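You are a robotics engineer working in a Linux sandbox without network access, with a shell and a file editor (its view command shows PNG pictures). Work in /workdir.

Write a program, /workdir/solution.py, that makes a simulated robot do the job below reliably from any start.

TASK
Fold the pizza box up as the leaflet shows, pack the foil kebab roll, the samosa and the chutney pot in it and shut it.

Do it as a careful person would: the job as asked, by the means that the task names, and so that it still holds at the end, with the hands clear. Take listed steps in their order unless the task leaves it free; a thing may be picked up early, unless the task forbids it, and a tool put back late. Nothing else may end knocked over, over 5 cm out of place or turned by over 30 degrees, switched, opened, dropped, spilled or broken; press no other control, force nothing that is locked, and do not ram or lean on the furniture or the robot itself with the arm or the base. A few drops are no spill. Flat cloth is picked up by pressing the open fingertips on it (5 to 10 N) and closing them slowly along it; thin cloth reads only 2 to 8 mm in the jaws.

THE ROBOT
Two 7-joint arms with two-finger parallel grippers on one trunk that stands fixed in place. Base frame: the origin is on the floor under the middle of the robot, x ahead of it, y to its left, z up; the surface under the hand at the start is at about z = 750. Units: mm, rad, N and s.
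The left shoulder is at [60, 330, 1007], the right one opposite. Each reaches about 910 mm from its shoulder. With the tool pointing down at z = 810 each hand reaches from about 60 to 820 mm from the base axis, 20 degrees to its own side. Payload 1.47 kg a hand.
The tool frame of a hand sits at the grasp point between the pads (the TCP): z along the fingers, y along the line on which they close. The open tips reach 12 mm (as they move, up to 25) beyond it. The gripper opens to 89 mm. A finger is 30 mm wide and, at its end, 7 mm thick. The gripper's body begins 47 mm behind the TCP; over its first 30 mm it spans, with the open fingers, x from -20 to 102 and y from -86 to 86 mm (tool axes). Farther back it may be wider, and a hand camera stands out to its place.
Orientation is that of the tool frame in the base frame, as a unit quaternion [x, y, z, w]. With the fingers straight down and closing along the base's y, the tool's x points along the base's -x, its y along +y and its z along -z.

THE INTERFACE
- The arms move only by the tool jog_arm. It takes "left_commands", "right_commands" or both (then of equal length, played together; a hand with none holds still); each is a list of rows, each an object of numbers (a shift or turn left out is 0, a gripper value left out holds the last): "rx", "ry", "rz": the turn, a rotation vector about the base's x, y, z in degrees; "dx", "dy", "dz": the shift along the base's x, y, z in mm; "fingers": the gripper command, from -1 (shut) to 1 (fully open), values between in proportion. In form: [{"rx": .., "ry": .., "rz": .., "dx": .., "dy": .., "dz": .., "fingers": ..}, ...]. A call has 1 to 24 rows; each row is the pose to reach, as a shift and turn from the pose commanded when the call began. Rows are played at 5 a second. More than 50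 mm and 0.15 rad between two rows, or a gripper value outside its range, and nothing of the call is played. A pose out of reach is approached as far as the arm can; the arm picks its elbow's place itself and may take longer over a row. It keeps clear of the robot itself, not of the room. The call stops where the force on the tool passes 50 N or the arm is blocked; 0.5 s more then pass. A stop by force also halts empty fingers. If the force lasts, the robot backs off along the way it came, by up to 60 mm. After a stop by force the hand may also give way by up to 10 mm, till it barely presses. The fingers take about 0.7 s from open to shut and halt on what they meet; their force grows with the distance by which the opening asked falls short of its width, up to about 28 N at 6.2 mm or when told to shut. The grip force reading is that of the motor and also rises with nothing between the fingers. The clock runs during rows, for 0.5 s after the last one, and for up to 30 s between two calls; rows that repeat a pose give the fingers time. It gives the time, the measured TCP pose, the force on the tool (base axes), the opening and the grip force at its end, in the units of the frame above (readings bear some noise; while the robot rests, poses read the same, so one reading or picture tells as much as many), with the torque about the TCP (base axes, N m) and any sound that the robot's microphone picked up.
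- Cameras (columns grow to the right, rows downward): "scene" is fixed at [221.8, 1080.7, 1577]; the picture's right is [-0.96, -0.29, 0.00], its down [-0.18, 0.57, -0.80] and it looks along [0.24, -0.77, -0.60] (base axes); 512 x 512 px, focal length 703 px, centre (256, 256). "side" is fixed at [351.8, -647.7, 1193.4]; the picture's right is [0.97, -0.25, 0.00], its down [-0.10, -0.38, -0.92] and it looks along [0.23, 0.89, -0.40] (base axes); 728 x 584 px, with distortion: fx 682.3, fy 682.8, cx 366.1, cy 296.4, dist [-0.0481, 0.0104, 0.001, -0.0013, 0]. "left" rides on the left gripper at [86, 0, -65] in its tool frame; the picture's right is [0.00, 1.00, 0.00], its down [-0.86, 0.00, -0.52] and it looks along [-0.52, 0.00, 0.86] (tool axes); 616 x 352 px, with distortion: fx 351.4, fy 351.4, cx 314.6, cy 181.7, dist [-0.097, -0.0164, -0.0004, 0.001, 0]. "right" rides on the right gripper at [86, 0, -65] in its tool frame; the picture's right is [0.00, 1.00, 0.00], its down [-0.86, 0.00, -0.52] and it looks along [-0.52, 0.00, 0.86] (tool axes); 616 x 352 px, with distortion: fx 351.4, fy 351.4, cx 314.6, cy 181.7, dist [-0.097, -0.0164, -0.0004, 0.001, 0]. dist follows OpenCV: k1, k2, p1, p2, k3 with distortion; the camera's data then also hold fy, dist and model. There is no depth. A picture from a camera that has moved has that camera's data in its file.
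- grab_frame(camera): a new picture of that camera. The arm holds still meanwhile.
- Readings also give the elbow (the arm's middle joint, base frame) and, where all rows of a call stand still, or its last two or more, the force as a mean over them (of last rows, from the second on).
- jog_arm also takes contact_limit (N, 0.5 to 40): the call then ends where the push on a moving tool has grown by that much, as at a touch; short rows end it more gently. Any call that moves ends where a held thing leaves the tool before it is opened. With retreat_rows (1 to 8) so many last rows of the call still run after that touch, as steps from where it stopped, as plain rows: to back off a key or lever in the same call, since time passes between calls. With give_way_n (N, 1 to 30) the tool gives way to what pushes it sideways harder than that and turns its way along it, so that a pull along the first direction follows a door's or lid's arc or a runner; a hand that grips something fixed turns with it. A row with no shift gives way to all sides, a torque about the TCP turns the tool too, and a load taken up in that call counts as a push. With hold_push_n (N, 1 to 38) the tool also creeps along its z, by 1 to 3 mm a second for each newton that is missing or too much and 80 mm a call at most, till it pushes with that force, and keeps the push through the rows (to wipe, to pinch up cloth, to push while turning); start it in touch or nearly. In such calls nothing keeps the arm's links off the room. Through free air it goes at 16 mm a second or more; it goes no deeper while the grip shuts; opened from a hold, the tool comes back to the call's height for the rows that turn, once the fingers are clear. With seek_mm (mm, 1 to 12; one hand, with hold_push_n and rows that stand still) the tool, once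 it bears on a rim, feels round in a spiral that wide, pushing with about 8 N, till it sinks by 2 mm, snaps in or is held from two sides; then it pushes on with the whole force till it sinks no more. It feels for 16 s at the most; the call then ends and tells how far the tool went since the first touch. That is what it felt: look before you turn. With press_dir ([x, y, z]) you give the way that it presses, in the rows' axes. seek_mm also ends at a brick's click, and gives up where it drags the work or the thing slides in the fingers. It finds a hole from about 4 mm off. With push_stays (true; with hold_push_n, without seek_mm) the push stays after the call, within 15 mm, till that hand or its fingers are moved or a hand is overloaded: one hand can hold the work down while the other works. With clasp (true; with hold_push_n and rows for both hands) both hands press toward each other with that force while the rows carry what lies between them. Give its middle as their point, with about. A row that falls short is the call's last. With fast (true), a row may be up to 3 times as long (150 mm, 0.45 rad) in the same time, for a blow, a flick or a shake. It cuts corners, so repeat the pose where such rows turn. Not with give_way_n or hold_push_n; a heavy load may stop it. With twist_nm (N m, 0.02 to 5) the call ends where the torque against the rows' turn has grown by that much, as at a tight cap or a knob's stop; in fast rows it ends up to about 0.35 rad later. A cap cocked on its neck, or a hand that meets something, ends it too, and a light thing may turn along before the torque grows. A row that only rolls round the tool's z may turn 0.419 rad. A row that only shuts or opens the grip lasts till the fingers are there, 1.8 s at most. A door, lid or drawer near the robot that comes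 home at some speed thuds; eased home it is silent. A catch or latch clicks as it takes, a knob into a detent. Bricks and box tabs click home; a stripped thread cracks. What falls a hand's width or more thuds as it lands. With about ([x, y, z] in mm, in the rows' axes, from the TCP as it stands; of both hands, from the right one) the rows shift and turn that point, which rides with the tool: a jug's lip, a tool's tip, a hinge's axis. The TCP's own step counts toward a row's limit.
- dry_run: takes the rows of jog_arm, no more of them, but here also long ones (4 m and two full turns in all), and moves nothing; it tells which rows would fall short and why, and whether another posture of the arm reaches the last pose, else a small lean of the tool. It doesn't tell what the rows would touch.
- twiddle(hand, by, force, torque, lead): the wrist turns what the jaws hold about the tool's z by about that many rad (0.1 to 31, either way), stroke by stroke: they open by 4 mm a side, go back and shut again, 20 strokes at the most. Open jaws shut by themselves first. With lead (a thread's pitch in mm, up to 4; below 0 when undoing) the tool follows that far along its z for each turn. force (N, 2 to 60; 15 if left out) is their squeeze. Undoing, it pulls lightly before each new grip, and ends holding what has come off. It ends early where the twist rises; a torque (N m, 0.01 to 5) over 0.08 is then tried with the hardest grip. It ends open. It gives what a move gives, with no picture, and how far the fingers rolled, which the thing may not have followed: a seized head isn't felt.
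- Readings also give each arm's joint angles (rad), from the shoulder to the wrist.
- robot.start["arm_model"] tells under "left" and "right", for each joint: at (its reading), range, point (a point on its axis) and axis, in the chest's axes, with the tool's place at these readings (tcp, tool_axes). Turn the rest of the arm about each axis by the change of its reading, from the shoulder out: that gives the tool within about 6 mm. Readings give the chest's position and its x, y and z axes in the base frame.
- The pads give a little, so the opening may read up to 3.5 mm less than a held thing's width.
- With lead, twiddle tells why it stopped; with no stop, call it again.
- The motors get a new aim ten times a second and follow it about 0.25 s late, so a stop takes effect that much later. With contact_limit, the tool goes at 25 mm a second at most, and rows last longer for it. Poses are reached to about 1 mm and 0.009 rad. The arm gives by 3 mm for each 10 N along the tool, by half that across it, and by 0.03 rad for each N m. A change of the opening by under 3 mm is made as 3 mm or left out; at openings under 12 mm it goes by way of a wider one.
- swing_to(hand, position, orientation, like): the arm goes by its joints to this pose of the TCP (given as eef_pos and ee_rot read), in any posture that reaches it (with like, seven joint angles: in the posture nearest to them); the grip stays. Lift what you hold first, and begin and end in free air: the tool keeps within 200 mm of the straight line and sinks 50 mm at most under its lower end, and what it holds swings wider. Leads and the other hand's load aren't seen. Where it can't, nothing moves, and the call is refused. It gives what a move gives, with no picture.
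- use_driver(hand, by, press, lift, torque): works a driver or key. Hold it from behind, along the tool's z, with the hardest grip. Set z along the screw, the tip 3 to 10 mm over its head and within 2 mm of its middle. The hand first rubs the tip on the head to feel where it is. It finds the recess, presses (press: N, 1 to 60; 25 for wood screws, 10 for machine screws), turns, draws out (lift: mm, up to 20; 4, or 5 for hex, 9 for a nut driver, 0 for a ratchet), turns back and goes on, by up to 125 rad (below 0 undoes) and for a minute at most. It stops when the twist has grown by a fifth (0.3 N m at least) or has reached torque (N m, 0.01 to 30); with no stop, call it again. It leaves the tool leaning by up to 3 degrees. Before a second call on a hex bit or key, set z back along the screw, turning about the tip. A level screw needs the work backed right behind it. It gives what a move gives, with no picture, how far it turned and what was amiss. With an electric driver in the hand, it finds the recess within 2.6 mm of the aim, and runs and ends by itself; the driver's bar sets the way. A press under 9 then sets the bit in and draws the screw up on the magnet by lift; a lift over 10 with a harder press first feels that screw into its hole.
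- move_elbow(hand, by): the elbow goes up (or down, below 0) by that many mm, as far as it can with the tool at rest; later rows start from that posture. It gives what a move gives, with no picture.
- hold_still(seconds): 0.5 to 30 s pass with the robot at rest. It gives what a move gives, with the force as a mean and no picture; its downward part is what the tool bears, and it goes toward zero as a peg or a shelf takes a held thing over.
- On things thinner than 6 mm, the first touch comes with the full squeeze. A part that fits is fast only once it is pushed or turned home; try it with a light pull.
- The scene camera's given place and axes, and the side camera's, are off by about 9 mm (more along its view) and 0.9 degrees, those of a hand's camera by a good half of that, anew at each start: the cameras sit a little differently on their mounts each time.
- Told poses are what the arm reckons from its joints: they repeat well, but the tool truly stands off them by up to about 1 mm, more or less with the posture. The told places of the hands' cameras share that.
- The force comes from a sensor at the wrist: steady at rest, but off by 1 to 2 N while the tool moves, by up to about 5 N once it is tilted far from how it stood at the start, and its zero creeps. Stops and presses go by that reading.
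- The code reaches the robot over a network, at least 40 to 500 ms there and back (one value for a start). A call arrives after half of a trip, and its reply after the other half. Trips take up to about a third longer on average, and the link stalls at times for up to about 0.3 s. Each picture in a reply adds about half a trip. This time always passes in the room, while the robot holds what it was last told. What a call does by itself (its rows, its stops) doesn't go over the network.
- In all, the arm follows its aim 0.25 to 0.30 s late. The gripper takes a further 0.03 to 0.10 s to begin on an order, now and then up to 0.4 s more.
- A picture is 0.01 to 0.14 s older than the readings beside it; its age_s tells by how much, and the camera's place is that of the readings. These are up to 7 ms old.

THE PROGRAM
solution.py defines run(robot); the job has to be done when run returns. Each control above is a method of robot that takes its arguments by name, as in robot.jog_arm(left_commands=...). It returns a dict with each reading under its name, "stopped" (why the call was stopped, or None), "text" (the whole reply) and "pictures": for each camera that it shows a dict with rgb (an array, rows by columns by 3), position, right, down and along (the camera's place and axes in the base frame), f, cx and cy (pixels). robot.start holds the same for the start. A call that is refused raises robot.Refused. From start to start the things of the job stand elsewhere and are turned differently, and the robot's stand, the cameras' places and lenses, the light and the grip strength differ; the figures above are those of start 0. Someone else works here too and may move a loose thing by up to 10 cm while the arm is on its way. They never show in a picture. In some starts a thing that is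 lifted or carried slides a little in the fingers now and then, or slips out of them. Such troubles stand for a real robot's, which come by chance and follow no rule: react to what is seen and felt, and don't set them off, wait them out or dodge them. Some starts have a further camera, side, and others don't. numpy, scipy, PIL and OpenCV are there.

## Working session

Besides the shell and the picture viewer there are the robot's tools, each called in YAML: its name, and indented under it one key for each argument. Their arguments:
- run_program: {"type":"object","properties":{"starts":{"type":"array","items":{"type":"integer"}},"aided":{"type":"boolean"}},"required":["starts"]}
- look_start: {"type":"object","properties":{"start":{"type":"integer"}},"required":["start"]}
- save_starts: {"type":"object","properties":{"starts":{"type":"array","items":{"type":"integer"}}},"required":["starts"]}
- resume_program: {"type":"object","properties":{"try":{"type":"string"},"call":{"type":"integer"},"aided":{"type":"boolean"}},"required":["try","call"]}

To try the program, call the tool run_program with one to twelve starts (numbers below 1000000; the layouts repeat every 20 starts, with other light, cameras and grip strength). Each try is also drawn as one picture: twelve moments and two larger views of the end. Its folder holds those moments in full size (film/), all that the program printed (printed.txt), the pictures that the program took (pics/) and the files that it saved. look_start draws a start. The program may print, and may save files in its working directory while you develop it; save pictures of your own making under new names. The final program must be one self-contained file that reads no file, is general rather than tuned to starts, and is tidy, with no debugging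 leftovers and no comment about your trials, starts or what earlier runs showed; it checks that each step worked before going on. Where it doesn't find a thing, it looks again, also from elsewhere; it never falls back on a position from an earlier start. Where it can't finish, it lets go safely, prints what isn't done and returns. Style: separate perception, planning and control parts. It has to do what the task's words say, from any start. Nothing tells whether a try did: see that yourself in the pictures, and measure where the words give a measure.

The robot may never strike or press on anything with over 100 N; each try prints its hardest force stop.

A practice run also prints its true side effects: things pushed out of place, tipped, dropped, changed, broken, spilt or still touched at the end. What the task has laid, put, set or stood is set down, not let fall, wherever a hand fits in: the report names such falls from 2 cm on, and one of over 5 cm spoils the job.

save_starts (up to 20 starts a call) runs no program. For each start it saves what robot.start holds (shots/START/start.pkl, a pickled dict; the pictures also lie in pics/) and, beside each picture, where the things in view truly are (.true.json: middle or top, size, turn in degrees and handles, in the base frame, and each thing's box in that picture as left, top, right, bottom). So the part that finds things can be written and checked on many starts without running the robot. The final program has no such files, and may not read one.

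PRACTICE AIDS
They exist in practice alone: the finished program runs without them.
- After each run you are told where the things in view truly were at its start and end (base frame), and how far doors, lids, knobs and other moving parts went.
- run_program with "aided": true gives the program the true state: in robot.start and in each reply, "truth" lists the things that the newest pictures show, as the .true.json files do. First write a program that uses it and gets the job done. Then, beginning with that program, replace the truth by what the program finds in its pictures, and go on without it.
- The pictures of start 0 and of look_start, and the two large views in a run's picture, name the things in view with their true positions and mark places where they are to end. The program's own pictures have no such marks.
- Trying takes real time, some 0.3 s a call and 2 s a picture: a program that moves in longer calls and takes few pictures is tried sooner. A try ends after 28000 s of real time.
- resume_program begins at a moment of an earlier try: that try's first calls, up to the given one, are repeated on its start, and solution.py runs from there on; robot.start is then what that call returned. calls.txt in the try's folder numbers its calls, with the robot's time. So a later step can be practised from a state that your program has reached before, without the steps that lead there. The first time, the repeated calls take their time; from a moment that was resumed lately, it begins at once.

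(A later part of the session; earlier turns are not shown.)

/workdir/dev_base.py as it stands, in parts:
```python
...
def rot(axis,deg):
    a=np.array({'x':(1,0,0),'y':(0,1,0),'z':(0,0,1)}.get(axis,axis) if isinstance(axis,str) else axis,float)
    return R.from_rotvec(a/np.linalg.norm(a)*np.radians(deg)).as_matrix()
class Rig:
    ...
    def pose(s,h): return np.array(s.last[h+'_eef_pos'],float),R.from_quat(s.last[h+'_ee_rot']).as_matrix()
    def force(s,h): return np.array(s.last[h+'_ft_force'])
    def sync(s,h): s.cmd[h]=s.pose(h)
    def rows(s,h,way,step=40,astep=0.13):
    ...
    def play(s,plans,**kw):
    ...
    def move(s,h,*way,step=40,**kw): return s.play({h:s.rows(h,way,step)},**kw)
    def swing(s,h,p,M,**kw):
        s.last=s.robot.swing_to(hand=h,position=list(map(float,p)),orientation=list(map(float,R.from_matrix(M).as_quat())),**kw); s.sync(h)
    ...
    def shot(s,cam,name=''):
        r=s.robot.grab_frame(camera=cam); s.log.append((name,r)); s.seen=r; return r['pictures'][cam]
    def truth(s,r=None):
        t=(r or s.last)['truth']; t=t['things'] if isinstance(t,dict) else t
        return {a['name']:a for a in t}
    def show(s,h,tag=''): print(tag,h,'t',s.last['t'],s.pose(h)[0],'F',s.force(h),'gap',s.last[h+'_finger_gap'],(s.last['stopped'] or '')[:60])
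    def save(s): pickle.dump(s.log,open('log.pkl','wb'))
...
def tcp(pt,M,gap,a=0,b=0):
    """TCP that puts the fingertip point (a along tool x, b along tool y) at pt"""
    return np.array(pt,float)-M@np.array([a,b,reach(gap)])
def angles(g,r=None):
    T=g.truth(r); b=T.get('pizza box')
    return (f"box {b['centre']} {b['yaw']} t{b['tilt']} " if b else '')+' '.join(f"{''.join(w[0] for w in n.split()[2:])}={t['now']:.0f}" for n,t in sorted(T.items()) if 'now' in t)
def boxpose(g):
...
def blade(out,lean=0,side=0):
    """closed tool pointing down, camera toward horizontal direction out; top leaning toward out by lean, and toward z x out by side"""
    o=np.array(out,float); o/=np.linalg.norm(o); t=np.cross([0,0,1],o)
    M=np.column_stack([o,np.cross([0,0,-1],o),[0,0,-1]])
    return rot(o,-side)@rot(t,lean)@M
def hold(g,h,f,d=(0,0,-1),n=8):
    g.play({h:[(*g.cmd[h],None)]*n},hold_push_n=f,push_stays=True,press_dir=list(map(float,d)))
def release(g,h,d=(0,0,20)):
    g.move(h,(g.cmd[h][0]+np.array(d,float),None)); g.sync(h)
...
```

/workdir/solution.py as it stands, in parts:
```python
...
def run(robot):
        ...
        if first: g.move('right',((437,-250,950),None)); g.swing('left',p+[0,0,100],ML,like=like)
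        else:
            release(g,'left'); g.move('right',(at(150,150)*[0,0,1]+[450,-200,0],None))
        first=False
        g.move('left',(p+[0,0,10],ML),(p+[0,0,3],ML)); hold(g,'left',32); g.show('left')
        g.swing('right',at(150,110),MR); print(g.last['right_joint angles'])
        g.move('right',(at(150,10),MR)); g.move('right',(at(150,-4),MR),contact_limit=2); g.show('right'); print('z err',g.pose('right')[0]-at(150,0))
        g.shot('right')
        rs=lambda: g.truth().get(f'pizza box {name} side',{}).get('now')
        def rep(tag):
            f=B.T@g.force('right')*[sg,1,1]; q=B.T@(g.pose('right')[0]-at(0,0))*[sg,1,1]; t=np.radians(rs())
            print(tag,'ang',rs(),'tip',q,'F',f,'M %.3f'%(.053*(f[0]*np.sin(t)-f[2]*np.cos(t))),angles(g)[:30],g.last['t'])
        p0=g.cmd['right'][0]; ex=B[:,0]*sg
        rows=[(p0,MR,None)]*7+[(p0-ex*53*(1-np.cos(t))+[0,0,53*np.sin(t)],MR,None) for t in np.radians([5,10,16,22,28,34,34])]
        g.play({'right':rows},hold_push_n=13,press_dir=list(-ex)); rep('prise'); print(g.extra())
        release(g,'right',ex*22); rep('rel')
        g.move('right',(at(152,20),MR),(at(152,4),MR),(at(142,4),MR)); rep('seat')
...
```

```bash
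cd /workdir; cat > kin.py <<'EOF'
import numpy as np
from scipy.spatial.transform import Rotation as R
class Chain:
    def __init__(s,model,chest=(0,0,1007)):
        s.at=np.array(model['at']); s.lim=np.array(model['range']); s.pt=np.array(model['point'])+chest
        s.ax=np.array(model['axis']); s.ax/=np.linalg.norm(s.ax,axis=1)[:,None]
        s.tcp=np.array(model['tcp'])+chest; s.M=R.from_matrix(np.array(model['tool_axes']).T).as_matrix()
    def fk(s,q):
        Rs=R.from_rotvec(s.ax*(np.asarray(q)-s.at)[:,None]).as_matrix()
        A=np.eye(3); t=np.zeros(3); pts=[]; axs=[]
        for Ri,p,a in zip(Rs,s.pt,s.ax):
            pts.append(A@p+t); axs.append(A@a)
            t=t+A@(p-Ri@p); A=A@Ri
        p=A@s.tcp+t; pts=np.array(pts); axs=np.array(axs)
        J=np.vstack([np.cross(axs,p-pts).T,axs.T])
        return p,A@s.M,J,pts
    def ik(s,p,M,q0,pull=0.0):
        q=np.array(q0,float); W=np.diag([1,1,1,200,200,200.])
        for i in range(80):
            a,A,J,_=s.fk(q); e=W@np.r_[p-a,R.from_matrix(M@A.T).as_rotvec()]; J=W@J
            if np.linalg.norm(e)<.05: break
            d=J.T@np.linalg.solve(J@J.T+100*np.eye(6),e); d*=min(1,.3/abs(d).max())
            q=q+d; q[:6]=np.clip(q[:6],*s.lim[:6].T)
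        return q,np.linalg.norm(e)
EOF
python3 - <<'EOF'
import pickle
from kin import *
exec(open('dev_base.py').read())
np.set_printoptions(precision=2)
d=pickle.load(open('shots/0/start.pkl','rb'))
C={h:Chain(d['arm_model'][h]) for h in('left','right')}
print(C['left'].fk([0.148, 0.855, 0.621, 1.016, -0.696, 1.138, -2.395])[:2])
print(C['right'].fk([1.679, -0.04, -0.85, 2.325, -0.037, 0.846, -2.553])[:2])
for s in range(0,20,3):
    d=pickle.load(open(f'shots/{s}/start.pkl','rb'))
    print(s,d['left_eef_pos'],d['left_joint angles'],d['right_eef_pos'],d['right_joint angles'],d['chest position'],d['left_ee_rot'],d['arm_model']['left']['point'][0])
for h,sg in(('right',1),('left',-1)):
  for p in((330,0),(460,0),(620,0),(650,100*sg),(460,-200*sg),(460,200*sg)):
    out=[]
    for o in((-1,0,0),(0,-sg,0),(1,0,0),(0,sg,0)):
        q,e=C[h].ik(np.r_[p,775],blade(o),[0.7,0.3,0,1.6,0,1.2,0]); q[6]=(q[6]+np.pi)%(2*np.pi)-np.pi
        out.append(round(q[6],2))
    print(h,p,q,round(e,1),out)
EOF
cat > exp.py <<'EOF'
def run(robot):
    g=Rig(robot); data=[]
    g.play({'left':[(*g.cmd['left'],-1)],'right':[(*g.cmd['right'],-1)]})
    g.move('right',((400,-250,1030),None))
    for h,pts in (('left',[((380,330),(-1,0,0),0),((600,400),(-1,0,0),0),((480,50),(0,1,0),25),((600,-20),(0,1,0),25)]),('right',[((380,0),(-1,0,0),0),((630,50),(1,0,0),0),((480,230),(0,-1,0),25)])):
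        for xy,o,lean in pts:
            M=blade(o,lean); p=tcp((*xy,753),M,0,a=15 if lean else 0)
            try: g.swing(h,p+[0,0,120],M)
            except robot.Refused as e: print(h,xy,e); continue
            print(h,xy,g.last[h+'_joint angles'])
            g.move(h,(p+[0,0,5],M)); g.move(h,(p-[0,0,8],M),contact_limit=2)
            p=g.pose(h)[0]; r=np.r_[p[:2]-[60,330 if h=='left' else -330],0]; r/=np.linalg.norm(r); t=np.cross([0,0,1],r)
            g.move(h,(p+[0,0,5],M)); p0=g.cmd[h][0]=g.pose(h)[0]
            base=g.last
            for d in ([0,0,-13]-3*r,[0,0,-20]-6*r,[0,0,-20]-9*r,[0,0,-20]-6*r+4*t,[0,0,-20]-6*r-4*t,[0,0,-20]-3*r):
                g.last=robot.jog_arm(**{h+'_commands':[dict(zip(('dx','dy','dz'),map(float,p0+d-g.cmd[h][0])))]*4}); g.cmd[h]=(p0+d,M)
                data.append((h,base,d,{k:v for k,v in g.last.items() if k.startswith(h)}))
            print(g.pose(h)[0]-p0-d,g.force(h))
            g.move(h,(p+[0,0,5],M),(p+[0,0,120],M))
        g.swing(h,(400,330 if h=='left' else -250,1000),blade((-1,0,0)))
    pickle.dump(data,open('data.pkl','wb'))
EOF
cat dev_base.py exp.py > solution.py
```

```text
(array([731.11,  21.24, 960.64]), array([[-0.94, -0.  ,  0.33],
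       [-0.  ,  1.  ,  0.  ],
       [-0.33,  0.  , -0.94]]))
(array([349.59, -15.74, 884.28]), array([[-0.96, -0.26, -0.  ],
       [-0.26,  0.96, -0.  ],
       [ 0.  ,  0.  , -1.  ]]))
0 [384.9, 256.8, 1091.2] [1.023, -0.613, -0.562, 2.131, -0.311, 1.548, -2.588] [437.2, -153.2, 1030.1] [1.452, -0.353, -0.88, 2.073, -0.278, 1.309, -2.463] [-0.0, 0.1, 1007.0] [0.0, 1.0, 0.0, 0.0] [60.0, 330.0, 0.0]
3 [408.2, 217.8, 1039.1] [1.445, -0.67, -0.852, 2.185, -0.49, 1.454, -2.365] [457.9, -67.6, 987.8] [0.504, 0.01, 0.079, 1.969, 0.0, 1.162, -2.557] [0.0, -0.1, 1007.0] [0.0, 1.0, 0.001, 0.0] [60.0, 330.0, 0.0]
6 [411.0, 212.2, 1040.0] [0.66, -0.387, -0.281, 2.197, -0.108, 1.319, -2.717] [431.6, -166.7, 1028.5] [1.442, -0.412, -0.873, 2.108, -0.323, 1.321, -2.447] [0.0, 0.0, 1007.1] [0.001, 1.0, 0.0, 0.0] [60.0, 330.0, 0.0]
9 [428.5, 174.7, 1015.1] [0.681, -0.271, -0.255, 2.175, -0.072, 1.23, -2.683] [441.7, -224.4, 990.7] [1.524, -0.604, -1.04, 2.213, -0.532, 1.304, -2.416] [-0.1, -0.1, 1007.0] [0.0, 1.0, -0.001, 0.0] [60.0, 330.0, 0.0]
12 [368.3, 132.2, 1074.0] [1.068, -0.421, -0.396, 2.107, -0.159, 1.428, -2.417] [458.8, -236.6, 1011.1] [1.567, -0.604, -1.082, 2.121, -0.538, 1.368, -2.45] [-0.0, 0.1, 1007.0] [0.001, 1.0, 0.0, 0.0] [60.0, 330.0, 0.0]
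15 [423.8, 186.7, 1079.9] [0.67, -0.307, -0.248, 2.021, -0.075, 1.419, -2.695] [379.9, -96.1, 1091.1] [0.871, -0.283, -0.202, 1.97, -0.058, 1.447, -2.457] [-0.1, -0.1, 1006.9] [-0.001, 1.0, 0.0, 0.0] [60.0, 330.0, 0.0]
18 [369.7, 128.8, 1089.3] [1.065, -0.401, -0.387, 2.053, -0.148, 1.468, -2.421] [405.1, -222.8, 1089.6] [1.368, -0.616, -0.761, 2.053, -0.41, 1.564, -2.431] [-0.1, -0.0, 1007.0] [0.0, 1.0, 0.0, -0.001] [60.0, 330.0, 0.0]
right (330, 0) [ 0.75  0.22  0.13  2.41 -0.06  0.52 -0.64] 0.0 [np.float64(-2.17), np.float64(2.42), np.float64(0.89), np.float64(-0.64)]
right (460, 0) [ 0.61  0.45  0.09  2.05 -0.06  0.65 -0.84] 0.0 [np.float64(-2.31), np.float64(2.13), np.float64(0.65), np.float64(-0.84)]
right (620, 0) [ 0.48  0.84  0.07  1.37 -0.07  0.93 -1.  ] 0.0 [np.float64(-2.46), np.float64(1.94), np.float64(0.47), np.float64(-1.0)]
right (650, 100) [ 0.63  1.4   0.01  0.34 -0.01  1.38 -0.94] 3.7 [np.float64(-2.51), np.float64(2.19), np.float64(0.63), np.float64(-0.94)]
right (460, -200) [ 0.4   0.2  -0.08  2.43  0.03  0.51 -1.28] 0.0 [np.float64(-2.81), np.float64(1.79), np.float64(0.25), np.float64(-1.28)]
right (460, 200) [ 0.82  0.9   0.15  1.27 -0.14  0.98 -0.57] 0.0 [np.float64(-2.04), np.float64(2.37), np.float64(0.91), np.float64(-0.57)]
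left (330, 0) [ 0.75  0.22  0.13  2.41 -0.06  0.52 -0.64] 0.0 [np.float64(-2.17), np.float64(2.42), np.float64(0.89), np.float64(-0.64)]
left (460, 0) [ 0.61  0.45  0.09  2.05 -0.06  0.65 -0.84] 0.0 [np.float64(-2.31), np.float64(2.13), np.float64(0.65), np.float64(-0.84)]
left (620, 0) [ 0.48  0.84  0.07  1.37 -0.07  0.93 -1.  ] 0.0 [np.float64(-2.46), np.float64(1.94), np.float64(0.47), np.float64(-1.0)]
left (650, -100) [ 0.63  1.4   0.01  0.35 -0.01  1.38 -0.94] 3.5 [np.float64(-2.51), np.float64(2.19), np.float64(0.63), np.float64(-0.94)]
left (460, 200) [ 0.4   0.2  -0.08  2.43  0.03  0.51 -1.28] 0.0 [np.float64(-2.81), np.float64(1.79), np.float64(0.26), np.float64(-1.28)]
left (460, -200) [ 0.82  0.9   0.15  1.27 -0.15  0.98 -0.57] 0.0 [np.float64(-2.04), np.float64(2.37), np.float64(0.91), np.float64(-0.57)]
```

run_program:
  starts: [0]

```text
start 0: the program crashed; ended at 9 s after 6 calls; force stops 0; side effects: none; picture: runs/012_start0/film.png
truly, at the start (base frame, mm): pizza box middle [503.0, 51.0, 751.0], turned 15.0 degrees; foil kebab roll middle [725.0, 146.0, 764.0], turned -95.0 degrees; pizza box inside top [503.0, 52.0, 753.0], turned 15.0 degrees; samosa middle [682.0, 258.0, 764.0], turned 103.0 degrees; chutney pot middle [718.0, -86.0, 764.0], turned -30.0 degrees; toothpick holder middle [429.0, -161.0, 764.0], turned -46.0 degrees; holder cap middle [405.0, -184.0, 764.0], turned -49.0 degrees; pizza box left front ear middle [421.0, -98.0, 751.0], turned to -0.0 degrees (shut 90.0, open 0.0); pizza box inner wall middle [551.0, -126.0, 751.0], turned to -0.0 degrees (shut 90.0, open 0.0); pizza box wall top middle [543.0, -97.0, 751.0], turned to -0.0 degrees (shut 90.0, open 0.0); pizza box front wall middle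 [535.0, -68.0, 751.0], turned to -0.0 degrees (shut 90.0, open 0.0); curry plate middle [446.0, -317.0, 764.0], turned -50.0 degrees; peach saucer middle [595.0, -195.0, 761.0], turned -90.0 degrees; jug lid middle [632.0, -402.0, 970.0], turned 28.0 degrees; pizza box left side middle [389.0, 20.0, 751.0], turned to 0.0 degrees (shut 90.0, open 0.0); pizza box left lid wing middle [336.0, 259.0, 751.0], turned to 0.0 degrees (shut 90.0, open 0.0)
truly, at the end (base frame, mm): pizza box middle [503.0, 51.0, 751.0], turned 15.0 degrees; foil kebab roll middle [725.0, 146.0, 764.0], turned -95.0 degrees; pizza box inside top [503.0, 52.0, 753.0], turned 15.0 degrees; samosa middle [682.0, 258.0, 764.0], turned 103.0 degrees; chutney pot middle [718.0, -86.0, 764.0], turned -30.0 degrees; pizza box lid flap middle [411.0, 393.0, 752.0], turned to 0.2 degrees (shut 90.0, open 0.0); pizza box lid middle [441.0, 284.0, 751.0], turned to -0.0 degrees (shut 90.0, open 0.0); pizza box left lid wing middle [336.0, 259.0, 752.0], turned to 0.1 degrees (shut 90.0, open 0.0); pizza box right lid wing middle [544.0, 315.0, 752.0], turned to 0.0 degrees (shut 90.0, open 0.0); pizza box back wall middle [471.0, 170.0, 751.0], turned to -0.0 degrees (shut 90.0, open 0.0); pizza box left back ear middle [357.0, 138.0, 752.0], turned to 0.0 degrees (shut 90.0, open 0.0); pizza box right back ear middle [585.0, 200.0, 752.0], turned to -0.0 degrees (shut 90.0, open 0.0); holder cap middle [405.0, -184.0, 764.0], turned -49.0 degrees; jug lid middle [632.0, -402.0, 970.0], turned 28.0 degrees; curry plate middle [446.0, -317.0, 764.0], turned -50.0 degrees; toothpick holder middle [429.0, -161.0, 764.0], turned -46.0 degrees
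truly, parts that move: pizza box left front ear turns from 90 (shut) to 0 (open) degrees: -0 at the start, -0 to -0 on the way, -0 at the end; pizza box inner wall turns from 90 (shut) to 0 (open) degrees: -0 at the start, -0 to -0 on the way, -0 at the end; pizza box wall top turns from 90 (shut) to 0 (open) degrees: -0 at the start, -0 to -0 on the way, -0 at the end; pizza box front wall turns from 90 (shut) to 0 (open) degrees: -0 at the start, -0 to -0 on the way, -0 at the end; pizza box left side turns from 90 (shut) to 0 (open) degrees: 0 at the start, 0 to 0 on the way, 0 at the end; pizza box left lid wing turns from 90 (shut) to 0 (open) degrees: 0 at the start, 0 to 0.1 on the way, 0.1 at the end; pizza box lid turns from 90 (shut) to 0 (open) degrees: 0 at the start, 0 to 0 on the way, -0 at the end; pizza box lid flap turns from 90 (shut) to 0 (open) degrees: 0 at the start, 0 to 0.2 on the way, 0.2 at the end
left (380, 330) [0.881, -0.627, -0.848, 2.634, -0.539, 1.03, -2.704]
Traceback (most recent call last):
  File "solution.py", line 103, in run
    g.move(h,(p+[0,0,5],M)); p0=g.cmd[h][0]=g.pose(h)[0]
                                ~~~~~~~~^^^
TypeError: 'tuple' object does not support item assignment
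```

```bash
cd /workdir; sed -i 's/p0=g.cmd\[h\]\[0\]=g.pose(h)\[0\]/g.sync(h); p0=g.pose(h)[0]/' exp.py; cat dev_base.py exp.py > solution.py
```

```text
(no output)
```

run_program:
  starts: [0]
  aided: true

```text
start 0: the program ran to its end; ended at 143 s after 81 calls; force stops 1, the hardest at 76 N; side effects: none; picture: runs/013_start0/film.png
truly, at the start (base frame, mm): pizza box middle [503.0, 51.0, 751.0], turned 15.0 degrees; foil kebab roll middle [725.0, 146.0, 764.0], turned -95.0 degrees; pizza box inside top [503.0, 52.0, 753.0], turned 15.0 degrees; samosa middle [682.0, 258.0, 764.0], turned 103.0 degrees; chutney pot middle [718.0, -86.0, 764.0], turned -30.0 degrees; toothpick holder middle [429.0, -161.0, 764.0], turned -46.0 degrees; holder cap middle [405.0, -184.0, 764.0], turned -49.0 degrees; pizza box left front ear middle [421.0, -98.0, 751.0], turned to -0.0 degrees (shut 90.0, open 0.0); pizza box inner wall middle [551.0, -126.0, 751.0], turned to -0.0 degrees (shut 90.0, open 0.0); pizza box wall top middle [543.0, -97.0, 751.0], turned to -0.0 degrees (shut 90.0, open 0.0); pizza box front wall middle [535.0, -68.0, 751.0], turned to -0.0 degrees (shut 90.0, open 0.0); curry plate middle [446.0, -317.0, 764.0], turned -50.0 degrees; peach saucer middle [595.0, -195.0, 761.0], turned -90.0 degrees; jug lid middle [632.0, -402.0, 970.0], turned 28.0 degrees; pizza box left side middle [389.0, 20.0, 751.0], turned to 0.0 degrees (shut 90.0, open 0.0); pizza box left lid wing middle [336.0, 259.0, 751.0], turned to 0.0 degrees (shut 90.0, open 0.0)
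truly, at the end (base frame, mm): pizza box middle [505.0, 50.0, 752.0], turned 15.0 degrees; foil kebab roll middle [725.0, 146.0, 764.0], turned -95.0 degrees; pizza box inside top [505.0, 52.0, 753.0], turned 15.0 degrees; samosa middle [682.0, 258.0, 764.0], turned 103.0 degrees; chutney pot middle [718.0, -86.0, 764.0], turned -30.0 degrees; holder cap middle [405.0, -184.0, 764.0], turned -49.0 degrees; curry plate middle [446.0, -317.0, 764.0], turned -50.0 degrees; toothpick holder middle [429.0, -161.0, 764.0], turned -46.0 degrees; pizza box lid middle [443.0, 284.0, 751.0], turned to 0.1 degrees (shut 90.0, open 0.0); pizza box lid flap middle [414.0, 393.0, 752.0], turned to 0.4 degrees (shut 90.0, open 0.0); pizza box left lid wing middle [338.0, 259.0, 752.0], turned to 0.2 degrees (shut 90.0, open 0.0); jug lid middle [632.0, -402.0, 970.0], turned 28.0 degrees; pizza box right lid wing middle [546.0, 315.0, 752.0], turned to 0.2 degrees (shut 90.0, open 0.0); pizza box left front ear middle [423.0, -98.0, 752.0], turned to 0.3 degrees (shut 90.0, open 0.0); pizza box back wall middle [474.0, 170.0, 752.0], turned to -0.1 degrees (shut 90.0, open 0.0); water jug middle [610.0, -414.0, 859.0], turned 28.0 degrees
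truly, parts that move: pizza box left front ear turns from 90 (shut) to 0 (open) degrees: -0 at the start, -0 to 0.3 on the way, 0.3 at the end; pizza box inner wall turns from 90 (shut) to 0 (open) degrees: -0 at the start, -0 to -0 on the way, -0 at the end; pizza box wall top turns from 90 (shut) to 0 (open) degrees: -0 at the start, -0 to -0 on the way, -0 at the end; pizza box front wall turns from 90 (shut) to 0 (open) degrees: -0 at the start, -0 to -0 on the way, 0 at the end; pizza box left side turns from 90 (shut) to 0 (open) degrees: 0 at the start, -0.1 to 0.1 on the way, 0.1 at the end; pizza box left lid wing turns from 90 (shut) to 0 (open) degrees: 0 at the start, 0 to 0.2 on the way, 0.2 at the end; pizza box lid turns from 90 (shut) to 0 (open) degrees: 0 at the start, 0 to 0.1 on the way, 0.1 at the end; pizza box lid flap turns from 90 (shut) to 0 (open) degrees: 0 at the start, 0 to 0.4 on the way, 0.4 at the end
left (380, 330) [0.881, -0.627, -0.848, 2.634, -0.539, 1.03, -2.704]
[ 5.9 -1.4 15.4] [-3.2 -2.1  7.3]
SHORT left [380.4 329.6 897.4] [385.9 329.1 911.2] ['stops so far: 1, the hardest at 76 N']
left (600, 400) [2.044, -0.658, -1.955, 1.803, -0.665, 1.157, -2.834]
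[ 2.4  0.4 15.4] [-9.4  2.1 28.1]
left (480, 50) [0.803, 0.098, -0.337, 2.204, 0.648, 0.742, 1.578]
[ 2.1 -1.4 14.9] [-8.3  3.7 28.1]
left (600, -20) [0.394, 0.522, 0.098, 1.611, 0.454, 0.859, 1.766]
[ 2.3 -0.  15.1] [-7.6  5.  21.7]
right (380, 0) [1.028, 0.049, -0.229, 2.197, 0.012, 0.894, -2.354]
[ 1.6  1.6 15.2] [-8.2 -6.8 30.5]
right (630, 50) [0.819, 0.922, -0.471, 0.937, 0.382, 1.358, 0.436]
[ 2.4  1.  15.3] [-7.2 -5.7 20.7]
right (480, 230) [1.203, 0.691, -0.466, 1.431, 0.77, 0.862, 2.002]
[ 1.6  1.4 14.5] [-6.9 -6.2 19.7]
```

```bash
cd /workdir; python3 - <<'EOF'
import pickle
from kin import *
from scipy.optimize import nnls
np.set_printoptions(precision=2,suppress=True,linewidth=150)
d=pickle.load(open('shots/0/start.pkl','rb'))
C={h:Chain(d['arm_model'][h]) for h in('left','right')}
data=pickle.load(open('runs/013_start0/data.pkl','rb'))
A=[];b=[];rows=[]
for i,(h,base,dd,r) in enumerate(data):
    F=np.array(r[h+'_ft_force']); M=np.array(r[h+'_moment'])*1000
    delta=np.array(r[h+'_eef_pos'])-base[h+'_eef_pos']-dd
    dr=(R.from_quat(r[h+'_ee_rot'])*R.from_quat(base[h+'_ee_rot']).inv()).as_rotvec()
    J=C[h].fk(r[h+'_joint angles'])[2]; tau=J.T@np.r_[F,M]
    rows.append((h,delta,F,dr,J*tau))
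    if i>=6: A.append(J[:3]*tau); b.append(delta); A.append(J[3:]*tau*100); b.append(dr*100)
c,res=nnls(np.vstack(A),np.concatenate(b)); print('K Nm/rad',1e-3/c,res/np.sqrt(len(A)*3))
for h,delta,F,dr,a in rows[:2]+rows[6::3]: print(h,F,delta,(a@c)[:3],dr*100,(a@c)[3:]*100)
for i in range(0,42,6):
    h,base,dd,r=data[i]; J=C[h].fk(r[h+'_joint angles'])[2][:3]; Cm=J@np.diag(c)@J.T; print(r[h+'_eef_pos'],Cm[2],np.diag(Cm))
EOF
```

```text
K Nm/rad [ 1486.8    472.35   568.75 10803.69      inf   396.71    17.75] 1.5695775688192717
left [-13.8  -0.9  34.6] [ 2.2 -0.3  7.8] [ 0.23 -2.06  0.74] [0.2 0.4 0. ] [-0.47 -0.09 -0.09]
left [-2.9  1.   9.9] [ 6.9  -0.01 15.2 ] [ 0.1  -0.22  0.16] [0.6 0.4 0.2] [-0.1  -0.03  0.22]
left [-2.6  1.  14.6] [2.27 0.59 8.4 ] [ 2.6  -0.32  5.56] [ 0.6 -0.2 -0.8] [ 0.61 -0.99  0.01]
left [-1.2 -2.7 24. ] [ 5.67 -2.99 15.5 ] [ 5.87 -4.23 10.39] [ 0.2 -0.6 -1.2] [ 0.58 -2.15 -0.8 ]
left [-2.7  0.1 13.2] [ 2.09 -1.48  8.1 ] [ 1.86 -2.64  6.65] [-0.03  0.31  0.08] [-0.86 -0.9   0.03]
left [-6.3 -4.1 25.1] [ 2.23 -6.17 15.  ] [ 1.5  -7.87 12.94] [-1.03  0.02 -0.58] [-1.85 -1.44 -0.44]
left [-2.6  2.1 11. ] [ 2.21 -0.04  8.3 ] [ 2.69 -1.61  8.46] [-0.44  0.11 -0.17] [-0.56 -1.23  0.  ]
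left [-4.4 -2.2 19.2] [ 2.43 -4.73 15.1 ] [ 2.34 -7.14 15.97] [-1.44 -0.4  -0.49] [-1.35 -1.99 -0.38]
right [-2.8 -1.6 13.9] [1.58 1.56 8.4 ] [1.6  2.6  5.55] [ 0.8 -0.6 -0. ] [ 1.   -0.79  0.07]
right [-1.1 -9.1 29. ] [ 6.35  0.94 15.2 ] [ 6.24  2.29 11.19] [ 1.  -1.4 -0.6] [ 1.87 -1.7   0.07]
right [-1.4 -2.  10.1] [2.5  0.97 8.5 ] [3.35 0.75 9.08] [ 0.4 -0.2  0.2] [ 0.8  -1.12 -0.13]
right [ 1.8 -3.9 17.5] [ 6.81 -0.8  15.4 ] [ 8.02 -0.24 17.18] [ 0.4 -1.2  0. ] [ 1.41 -2.42 -0.21]
right [-0.7  0.1  8.8] [1.6 2.  7.9] [2.08 2.41 8.98] [ 0.14 -0.57 -0.71] [ 1.17 -0.75 -0.13]
right [ 1.  -1.4 15.9] [ 6.2   1.21 14.5 ] [ 6.33  2.79 16.53] [ 0.59 -1.5  -1.06] [ 2.04 -1.75 -0.42]
[379.0, 329.2, 776.6] [ 0.08 -0.1   0.05] [0.18 0.34 0.05]
[598.7, 400.0, 774.4] [ 0.25 -0.11  0.45] [0.24 0.68 0.45]
[479.4, 46.2, 781.0] [ 0.23 -0.14  0.56] [0.45 0.56 0.56]
[598.6, -21.8, 781.1] [ 0.3  -0.19  0.88] [0.52 0.74 0.88]
[379.4, 0.0, 777.0] [0.19 0.21 0.47] [0.45 0.43 0.47]
[629.7, 49.3, 777.2] [0.35 0.16 1.  ] [0.49 0.64 1.  ]
[480.0, 232.6, 781.5] [0.31 0.24 1.06] [0.85 0.43 1.06]<stdin>:16: RuntimeWarning: divide by zero encountered in divide
```

```bash
cd /workdir; python3 - <<'EOF'
import pickle,numpy as np
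np.set_printoptions(precision=1,suppress=True,linewidth=170)
data=pickle.load(open('runs/013_start0/data.pkl','rb'))
for i in range(6,42,6):
    h,base,dd,r=data[i]; p=np.array(base[h+'_eef_pos']); u=np.r_[p[:2]-[60,330 if h=='left' else -330],0]; L=np.linalg.norm(u); u/=L; t=np.cross([0,0,1],u); Q=np.array([u,t,[0,0,1]])
    print(h,round(L),*[Q@x[3][h+'_ft_force'] for x in data[i:i+6]])
EOF
cat >> dev_base.py <<'EOF'
def radial(h,p):
    u=np.r_[np.array(p[:2])-[60,330 if h=='left' else -330],0]; return u/np.linalg.norm(u)
def pin(g,h,f,bias=(0,0,0),n=10):
    d=np.array([0,0,-1.])-0.5*radial(h,g.cmd[h][0])+bias; d/=np.linalg.norm(d)
    hold(g,h,min(38,f*-d[2]),d,n); g.pressed=getattr(g,'pressed',{}); g.pressed[h]=d
def unpin(g,h):
    d=g.pressed[h]
    for i in range(3):
        g.move(h,(g.cmd[h][0]-d*(22 if i==0 else 10),None)); g.sync(h)
        if np.linalg.norm(g.force(h))<3: break
    g.move(h,(g.cmd[h][0]+[0,0,8],None)); g.sync(h)
EOF
cat > exp.py <<'EOF'
def run(robot):
    g=Rig(robot)
    c2=np.array([503,51,750.]); B=rot('z',15)
    g.play({'left':[(*g.cmd['left'],-1)],'right':[(*g.cmd['right'],-1)]})
    ML=B@blade((0,1,0),25)
    g.shot('scene')
    g.move('right',((437,-250,950),None))
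    g.swing('left',(480,150,900),ML,like=[0.8,0,-0.3,2.1,0.5,0.8,1.6])
    for sg,name in ((-1,'left'),(1,'right')):
        MR=B@blade((sg,0,0))
        def at(x,z): return tcp(c2+B@(sg*x,-25,z),MR,0,a=-15)
        g.move('right',((420,-200,900),B@blade((-1,0,0) if sg<0 else (0,1,0))),((450,-200,900),MR))
        p=tcp(c2+B@[-15*sg,5,3],ML,0,a=15)
        g.move('left',(p+[0,0,10],ML),(p+[0,0,2],ML)); pin(g,'left',32); g.show('left')
        c2,B2=boxpose(g)
        g.move('right',(at(150,110),MR)); print(g.last['right_joint angles'])
        g.move('right',(at(150,10),MR)); g.move('right',(at(150,-4),MR),contact_limit=2); print('z err',g.pose('right')[0]-at(150,0),g.force('left'))
        g.shot('right')
        rs=lambda: g.truth().get(f'pizza box {name} side',{}).get('now')
        def rep(tag):
            f=B.T@g.force('right')*[sg,1,1]; q=B.T@(g.pose('right')[0]-at(0,0))*[sg,1,1]; t=np.radians(rs())
            print(tag,'ang',rs(),'tip',q,'F',f,'M %.3f'%(.053*(f[0]*np.sin(t)-f[2]*np.cos(t))),angles(g)[4:30],g.last['t'])
        ex=B[:,0]*sg
        hold(g,'right',13,-ex,8); rep('push')
        p0=g.cmd['right'][0]
        rows=[(p0-ex*53*(1-np.cos(t))+[0,0,53*np.sin(t)],MR,None) for t in np.radians([5,10,16,22,28,34,34])]
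        g.play({'right':rows},hold_push_n=13,press_dir=list(-ex)); rep('prise')
        release(g,'right',ex*22); rep('rel')
        g.move('right',(at(152,20),MR),(at(152,4),MR),(at(142,4),MR)); rep('seat')
        for a in (45,60,75,90):
            t=np.radians(a); r=53-3*max(0,(60-a)/30)
            g.move('right',(at(91.5+r*np.cos(t)+1.5*np.sin(t),min(r*np.sin(t)-14,40)),MR),step=4); rep(a)
        g.move('right',(at(130,40),MR),step=15); print('  back',rs())
        for x in (85,78,72):
            g.move('right',(at(x,40),MR),step=5); rep(x)
            g.move('right',(at(120,40),MR),step=15); print('  back',rs())
        g.last=robot.hold_still(seconds=10); print(angles(g))
        g.move('right',(at(120,120),MR))
        unpin(g,'left'); g.show('left')
    g.save()
EOF
cat dev_base.py exp.py > solution.py
```

```text
left 544 [-2.5  1.3 14.6] [-2.   2.1 25.2] [ 4.2  1.8 22.8] [-1.5 -2.5 24. ] [-3.9  6.6 26.5] [-9.1  3.3 28.1]
left 507 [-2.3 -1.4 13.2] [-4.6 -2.4 25.8] [ 3.2 -2.7 21.9] [-2.9 -6.9 25.1] [-4.   2.  25.3] [-8.9 -1.6 28.1]
left 644 [-3.3  0.3 11. ] [-4.1 -0.7 19.8] [ 2.1 -0.7 17.4] [-2.5 -4.3 19.2] [-3.3  2.4 19.4] [-9.1  0.  21.7]
right 460 [-3.1  0.9 13.9] [-6.6  1.  28.2] [-0.7  0.2 25.5] [-7.3 -5.5 29. ] [-7.1  6.1 28.6] [-10.6   1.2  30.5]
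right 685 [-2.3 -0.9 10.1] [-0.8 -0.7 17.3] [ 7.4 -0.8 14.7] [-0.7 -4.2 17.5] [-0.8  2.9 17.5] [-9.2 -0.7 20.7]
right 703 [-0.3  0.6  8.8] [-1.   1.5 16.1] [ 6.8  1.3 13.6] [-0.5 -1.6 15.9] [-0.8  4.5 16.3] [-9.1  1.8 19.7]
```

run_program:
  starts: [0]
  aided: true

```text
start 0: the program ran to its end; ended at 130 s after 57 calls; force stops 1, the hardest at 50 N; side effects: none; picture: runs/014_start0/film.png
truly, at the start (base frame, mm): pizza box middle [503.0, 51.0, 751.0], turned 15.0 degrees; foil kebab roll middle [725.0, 146.0, 764.0], turned -95.0 degrees; pizza box inside top [503.0, 52.0, 753.0], turned 15.0 degrees; samosa middle [682.0, 258.0, 764.0], turned 103.0 degrees; chutney pot middle [718.0, -86.0, 764.0], turned -30.0 degrees; toothpick holder middle [429.0, -161.0, 764.0], turned -46.0 degrees; holder cap middle [405.0, -184.0, 764.0], turned -49.0 degrees; pizza box left front ear middle [421.0, -98.0, 751.0], turned to -0.0 degrees (shut 90.0, open 0.0); pizza box inner wall middle [551.0, -126.0, 751.0], turned to -0.0 degrees (shut 90.0, open 0.0); pizza box wall top middle [543.0, -97.0, 751.0], turned to -0.0 degrees (shut 90.0, open 0.0); pizza box front wall middle [535.0, -68.0, 751.0], turned to -0.0 degrees (shut 90.0, open 0.0); curry plate middle [446.0, -317.0, 764.0], turned -50.0 degrees; peach saucer middle [595.0, -195.0, 761.0], turned -90.0 degrees; jug lid middle [632.0, -402.0, 970.0], turned 28.0 degrees; pizza box left side middle [389.0, 20.0, 751.0], turned to 0.0 degrees (shut 90.0, open 0.0); pizza box left lid wing middle [336.0, 259.0, 751.0], turned to 0.0 degrees (shut 90.0, open 0.0)
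truly, at the end (base frame, mm): pizza box middle [528.0, 62.0, 751.0], turned 18.0 degrees; foil kebab roll middle [725.0, 146.0, 764.0], turned -95.0 degrees; pizza box inside top [527.0, 63.0, 753.0], turned 18.0 degrees; samosa middle [682.0, 258.0, 764.0], turned 103.0 degrees; chutney pot middle [718.0, -86.0, 764.0], turned -30.0 degrees; pizza box left side middle [415.0, 26.0, 752.0], turned to 1.1 degrees (shut 90.0, open 0.0); pizza box right side middle [640.0, 98.0, 752.0], turned to 0.0 degrees (shut 90.0, open 0.0); pizza box right front ear middle [678.0, -18.0, 752.0], turned to -0.0 degrees (shut 90.0, open 0.0); pizza box back wall middle [490.0, 179.0, 752.0], turned to 0.0 degrees (shut 90.0, open 0.0); pizza box front wall middle [565.0, -55.0, 752.0], turned to 0.0 degrees (shut 90.0, open 0.0); pizza box left back ear middle [378.0, 142.0, 752.0], turned to 0.0 degrees (shut 90.0, open 0.0); pizza box left front ear middle [453.0, -91.0, 752.0], turned to 0.0 degrees (shut 90.0, open 0.0); pizza box wall top middle [575.0, -84.0, 752.0], turned to -0.0 degrees (shut 90.0, open 0.0); pizza box right back ear middle [602.0, 215.0, 752.0], turned to 0.0 degrees (shut 90.0, open 0.0); pizza box inner wall middle [584.0, -112.0, 752.0], turned to -0.0 degrees (shut 90.0, open 0.0); toothpick holder middle [429.0, -161.0, 764.0], turned -46.0 degrees
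truly, parts that move: pizza box left front ear turns from 90 (shut) to 0 (open) degrees: -0 at the start, -0 to 0.1 on the way, 0 at the end; pizza box inner wall turns from 90 (shut) to 0 (open) degrees: -0 at the start, -0 to -0 on the way, -0 at the end; pizza box wall top turns from 90 (shut) to 0 (open) degrees: -0 at the start, -0 to -0 on the way, -0 at the end; pizza box front wall turns from 90 (shut) to 0 (open) degrees: -0 at the start, -0 to -0 on the way, 0 at the end; pizza box left side turns from 90 (shut) to 0 (open) degrees: 0 at the start, 0 to 1.2 on the way, 1.1 at the end; pizza box left lid wing turns from 90 (shut) to 0 (open) degrees: 0 at the start, 0 to 0 on the way, 0 at the end; pizza box back wall turns from 90 (shut) to 0 (open) degrees: -0 at the start, -0 to 0.1 on the way, 0 at the end; pizza box right back ear turns from 90 (shut) to 0 (open) degrees: 0 at the start, 0 to 0 on the way, 0 at the end
so far: 1, the hardest at 50 N']
SHORT right [693.8  80.6 770.1] [666.5  51.3 867.1] ['right hand out of reach, approached as far as the arm can: row 1 (row 1: the arm is stretched; short by 28.0 mm and 0.0 rad)', 'stops so far: 1, the hardest at 50 N']
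z err [-27.3 -29.3  93. ] [ 0.8 -1.6 30.3]
push ang 0.0 tip [ 83.3 -21.6  92.8] F [-0.2  0.3  0.3] M -0.016 [528.0, 62.0, 751.0] 18.0  87.6
prise ang 0.0 tip [ 36.2 -20.8 123.2] F [ 0.2  0.3 -0.3] M 0.016 [528.0, 62.0, 751.0] 18.0  89.8
rel ang 0.0 tip [ 57.9 -21.2 122.4] F [0.1 0.2 0.2] M -0.011 [528.0, 62.0, 751.0] 18.0  91.1
SHORT right [686.1  78.5 778.1] [662.6  64.3 832.8] ['right hand out of reach, approached as far as the arm can: row 3 (row 3: the arm is stretched; short by 18.0 mm and 0.0 rad)', 'stops so far: 1, the hardest at 50 N']
seat ang 0.0 tip [115.6  -7.6  58.7] F [-0.6  0.7 -0.1] M 0.005 [528.0, 62.0, 751.0] 18.0  92.6
SHORT right [673.5  75.1 796.5] [664.4  65.2 821.8] ['right hand out of reach, approached as far as the arm can: row 4 (row 4: the arm is stretched; short by 5.0 mm and 0.0 rad)', 'stops so far: 1, the hardest at 50 N']
45 ang 0.0 tip [117.6  -7.2  47.7] F [-0.  -0.1  0. ] M -0.000 [528.0, 62.0, 751.0] 18.0  94.3
60 ang 0.0 tip [117.9  -0.8  32. ] F [-0.1 -0.1  0.1] M -0.005 [528.0, 62.0, 751.0] 18.0  97.7
75 ang 0.0 tip [106.7   0.2  36.4] F [0.  0.  0.2] M -0.011 [528.0, 62.0, 751.0] 18.0  99.4
90 ang 0.0 tip [93.4  0.1 39.2] F [-0.1  0.1  0.1] M -0.005 [528.0, 62.0, 751.0] 18.0  101.1
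SHORT right [674.5  75.4 814.1] [660.9  71.1 813.7] ['right hand out of reach, approached as far as the arm can: row 3 (row 3: the arm is stretched; short by 15.0 mm and 0.0 rad)', 'stops so far: 1, the hardest at 50 N']
  back 0.0
85 ang 0.0 tip [85.  -0.1 40.3] F [ 0.1  0.2 -0.2] M 0.011 [528.0, 62.0, 751.0] 18.0  105.1
  back 0.0
78 ang 0.0 tip [72.6 -0.8 39.5] F [-0.1  0.2  0.3] M -0.016 [528.0, 62.0, 751.0] 18.0  109.3
  back 0.0
72 ang 0.0 tip [66.8 -0.8 39.5] F [0.1 0.2 0. ] M 0.000 [528.0, 62.0, 751.0] 18.0  113.8
  back 0.0
box [528.0, 62.0, 751.0] 18.0 t0 bw=0 fw=0 iw=-0 lbe=0 lfe=0 ls=1 rbe=0 rfe=-0 rs=0 wt=-0
SHORT right [664.9  72.8 894.1] [657.9  70.2 840.7] ['right hand out of reach, approached as far as the arm can: row 1 (row 1: the arm is stretched; short by 10.0 mm and 0.0 rad)', 'stops so far: 1, the hardest at 50 N']
SHORT left [495.2  44.2 800.5] [487.5  49.4 781.3] ['stops so far: 1, the hardest at 50 N']
 left t 129.4 [486.4  49.9 787.3] F [-0.2  0.1 -0.3] gap 0.0
```

```bash
cd /workdir; head -16 $(ls -d runs/* | tail -1)/printed.txt
```

```text
 left t 16.1 [515.1  57.2 781.2] F [ 0.4 -2.4 31.7] gap 0.0 
[1.782, -0.047, -0.953, 2.328, -0.056, 0.84, -2.539]
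z err [ 1.  -0.1  0.6] [-0.5  0.3  2. ]
push ang -0.0 tip [123.7   0.1   0.8] F [ 2.8 -0.6  1.1] M -0.058 [521.0, 59.0, 751.0] 17.0  25.7
prise ang 1.2 tip [81.  -0.2 30.3] F [-0.2  0.  -0.1] M 0.005 [528.0, 62.0, 751.0] 18.0  27.9
rel ang 1.2 tip [103.1  -0.8  29.7] F [-0.   0.  -0.2] M 0.011 [528.0, 62.0, 751.0] 18.0  29.0
seat ang 1.2 tip [142.6   0.4   3.7] F [-0.1 -0.   0.2] M -0.011 [528.0, 62.0, 751.0] 18.0  30.7
45 ang 1.2 tip [129.1   0.7  22.6] F [ 0.1  0.  -0.4] M 0.021 [528.0, 62.0, 751.0] 18.0  32.7
60 ang 1.2 tip [119.5   0.6  32.5] F [-0.1 -0.1  0.3] M -0.016 [528.0, 62.0, 751.0] 18.0  34.4
75 ang 1.2 tip [107.2   1.   37.1] F [-0.1  0.2  0.2] M -0.011 [528.0, 62.0, 751.0] 18.0  36.1
90 ang 1.2 tip [92.8  0.4 39.2] F [-0.1  0.2  0. ] M -0.000 [528.0, 62.0, 751.0] 18.0  37.8
  back 1.2
85 ang 1.2 tip [84.8  0.8 40.4] F [-0.1  0.1  0.1] M -0.005 [528.0, 62.0, 751.0] 18.0  41.9
  back 1.2
78 ang 1.2 tip [77.9  0.7 40.1] F [-0.   0.1  0.2] M -0.011 [528.0, 62.0, 751.0] 18.0  46.0
  back 1.2
```

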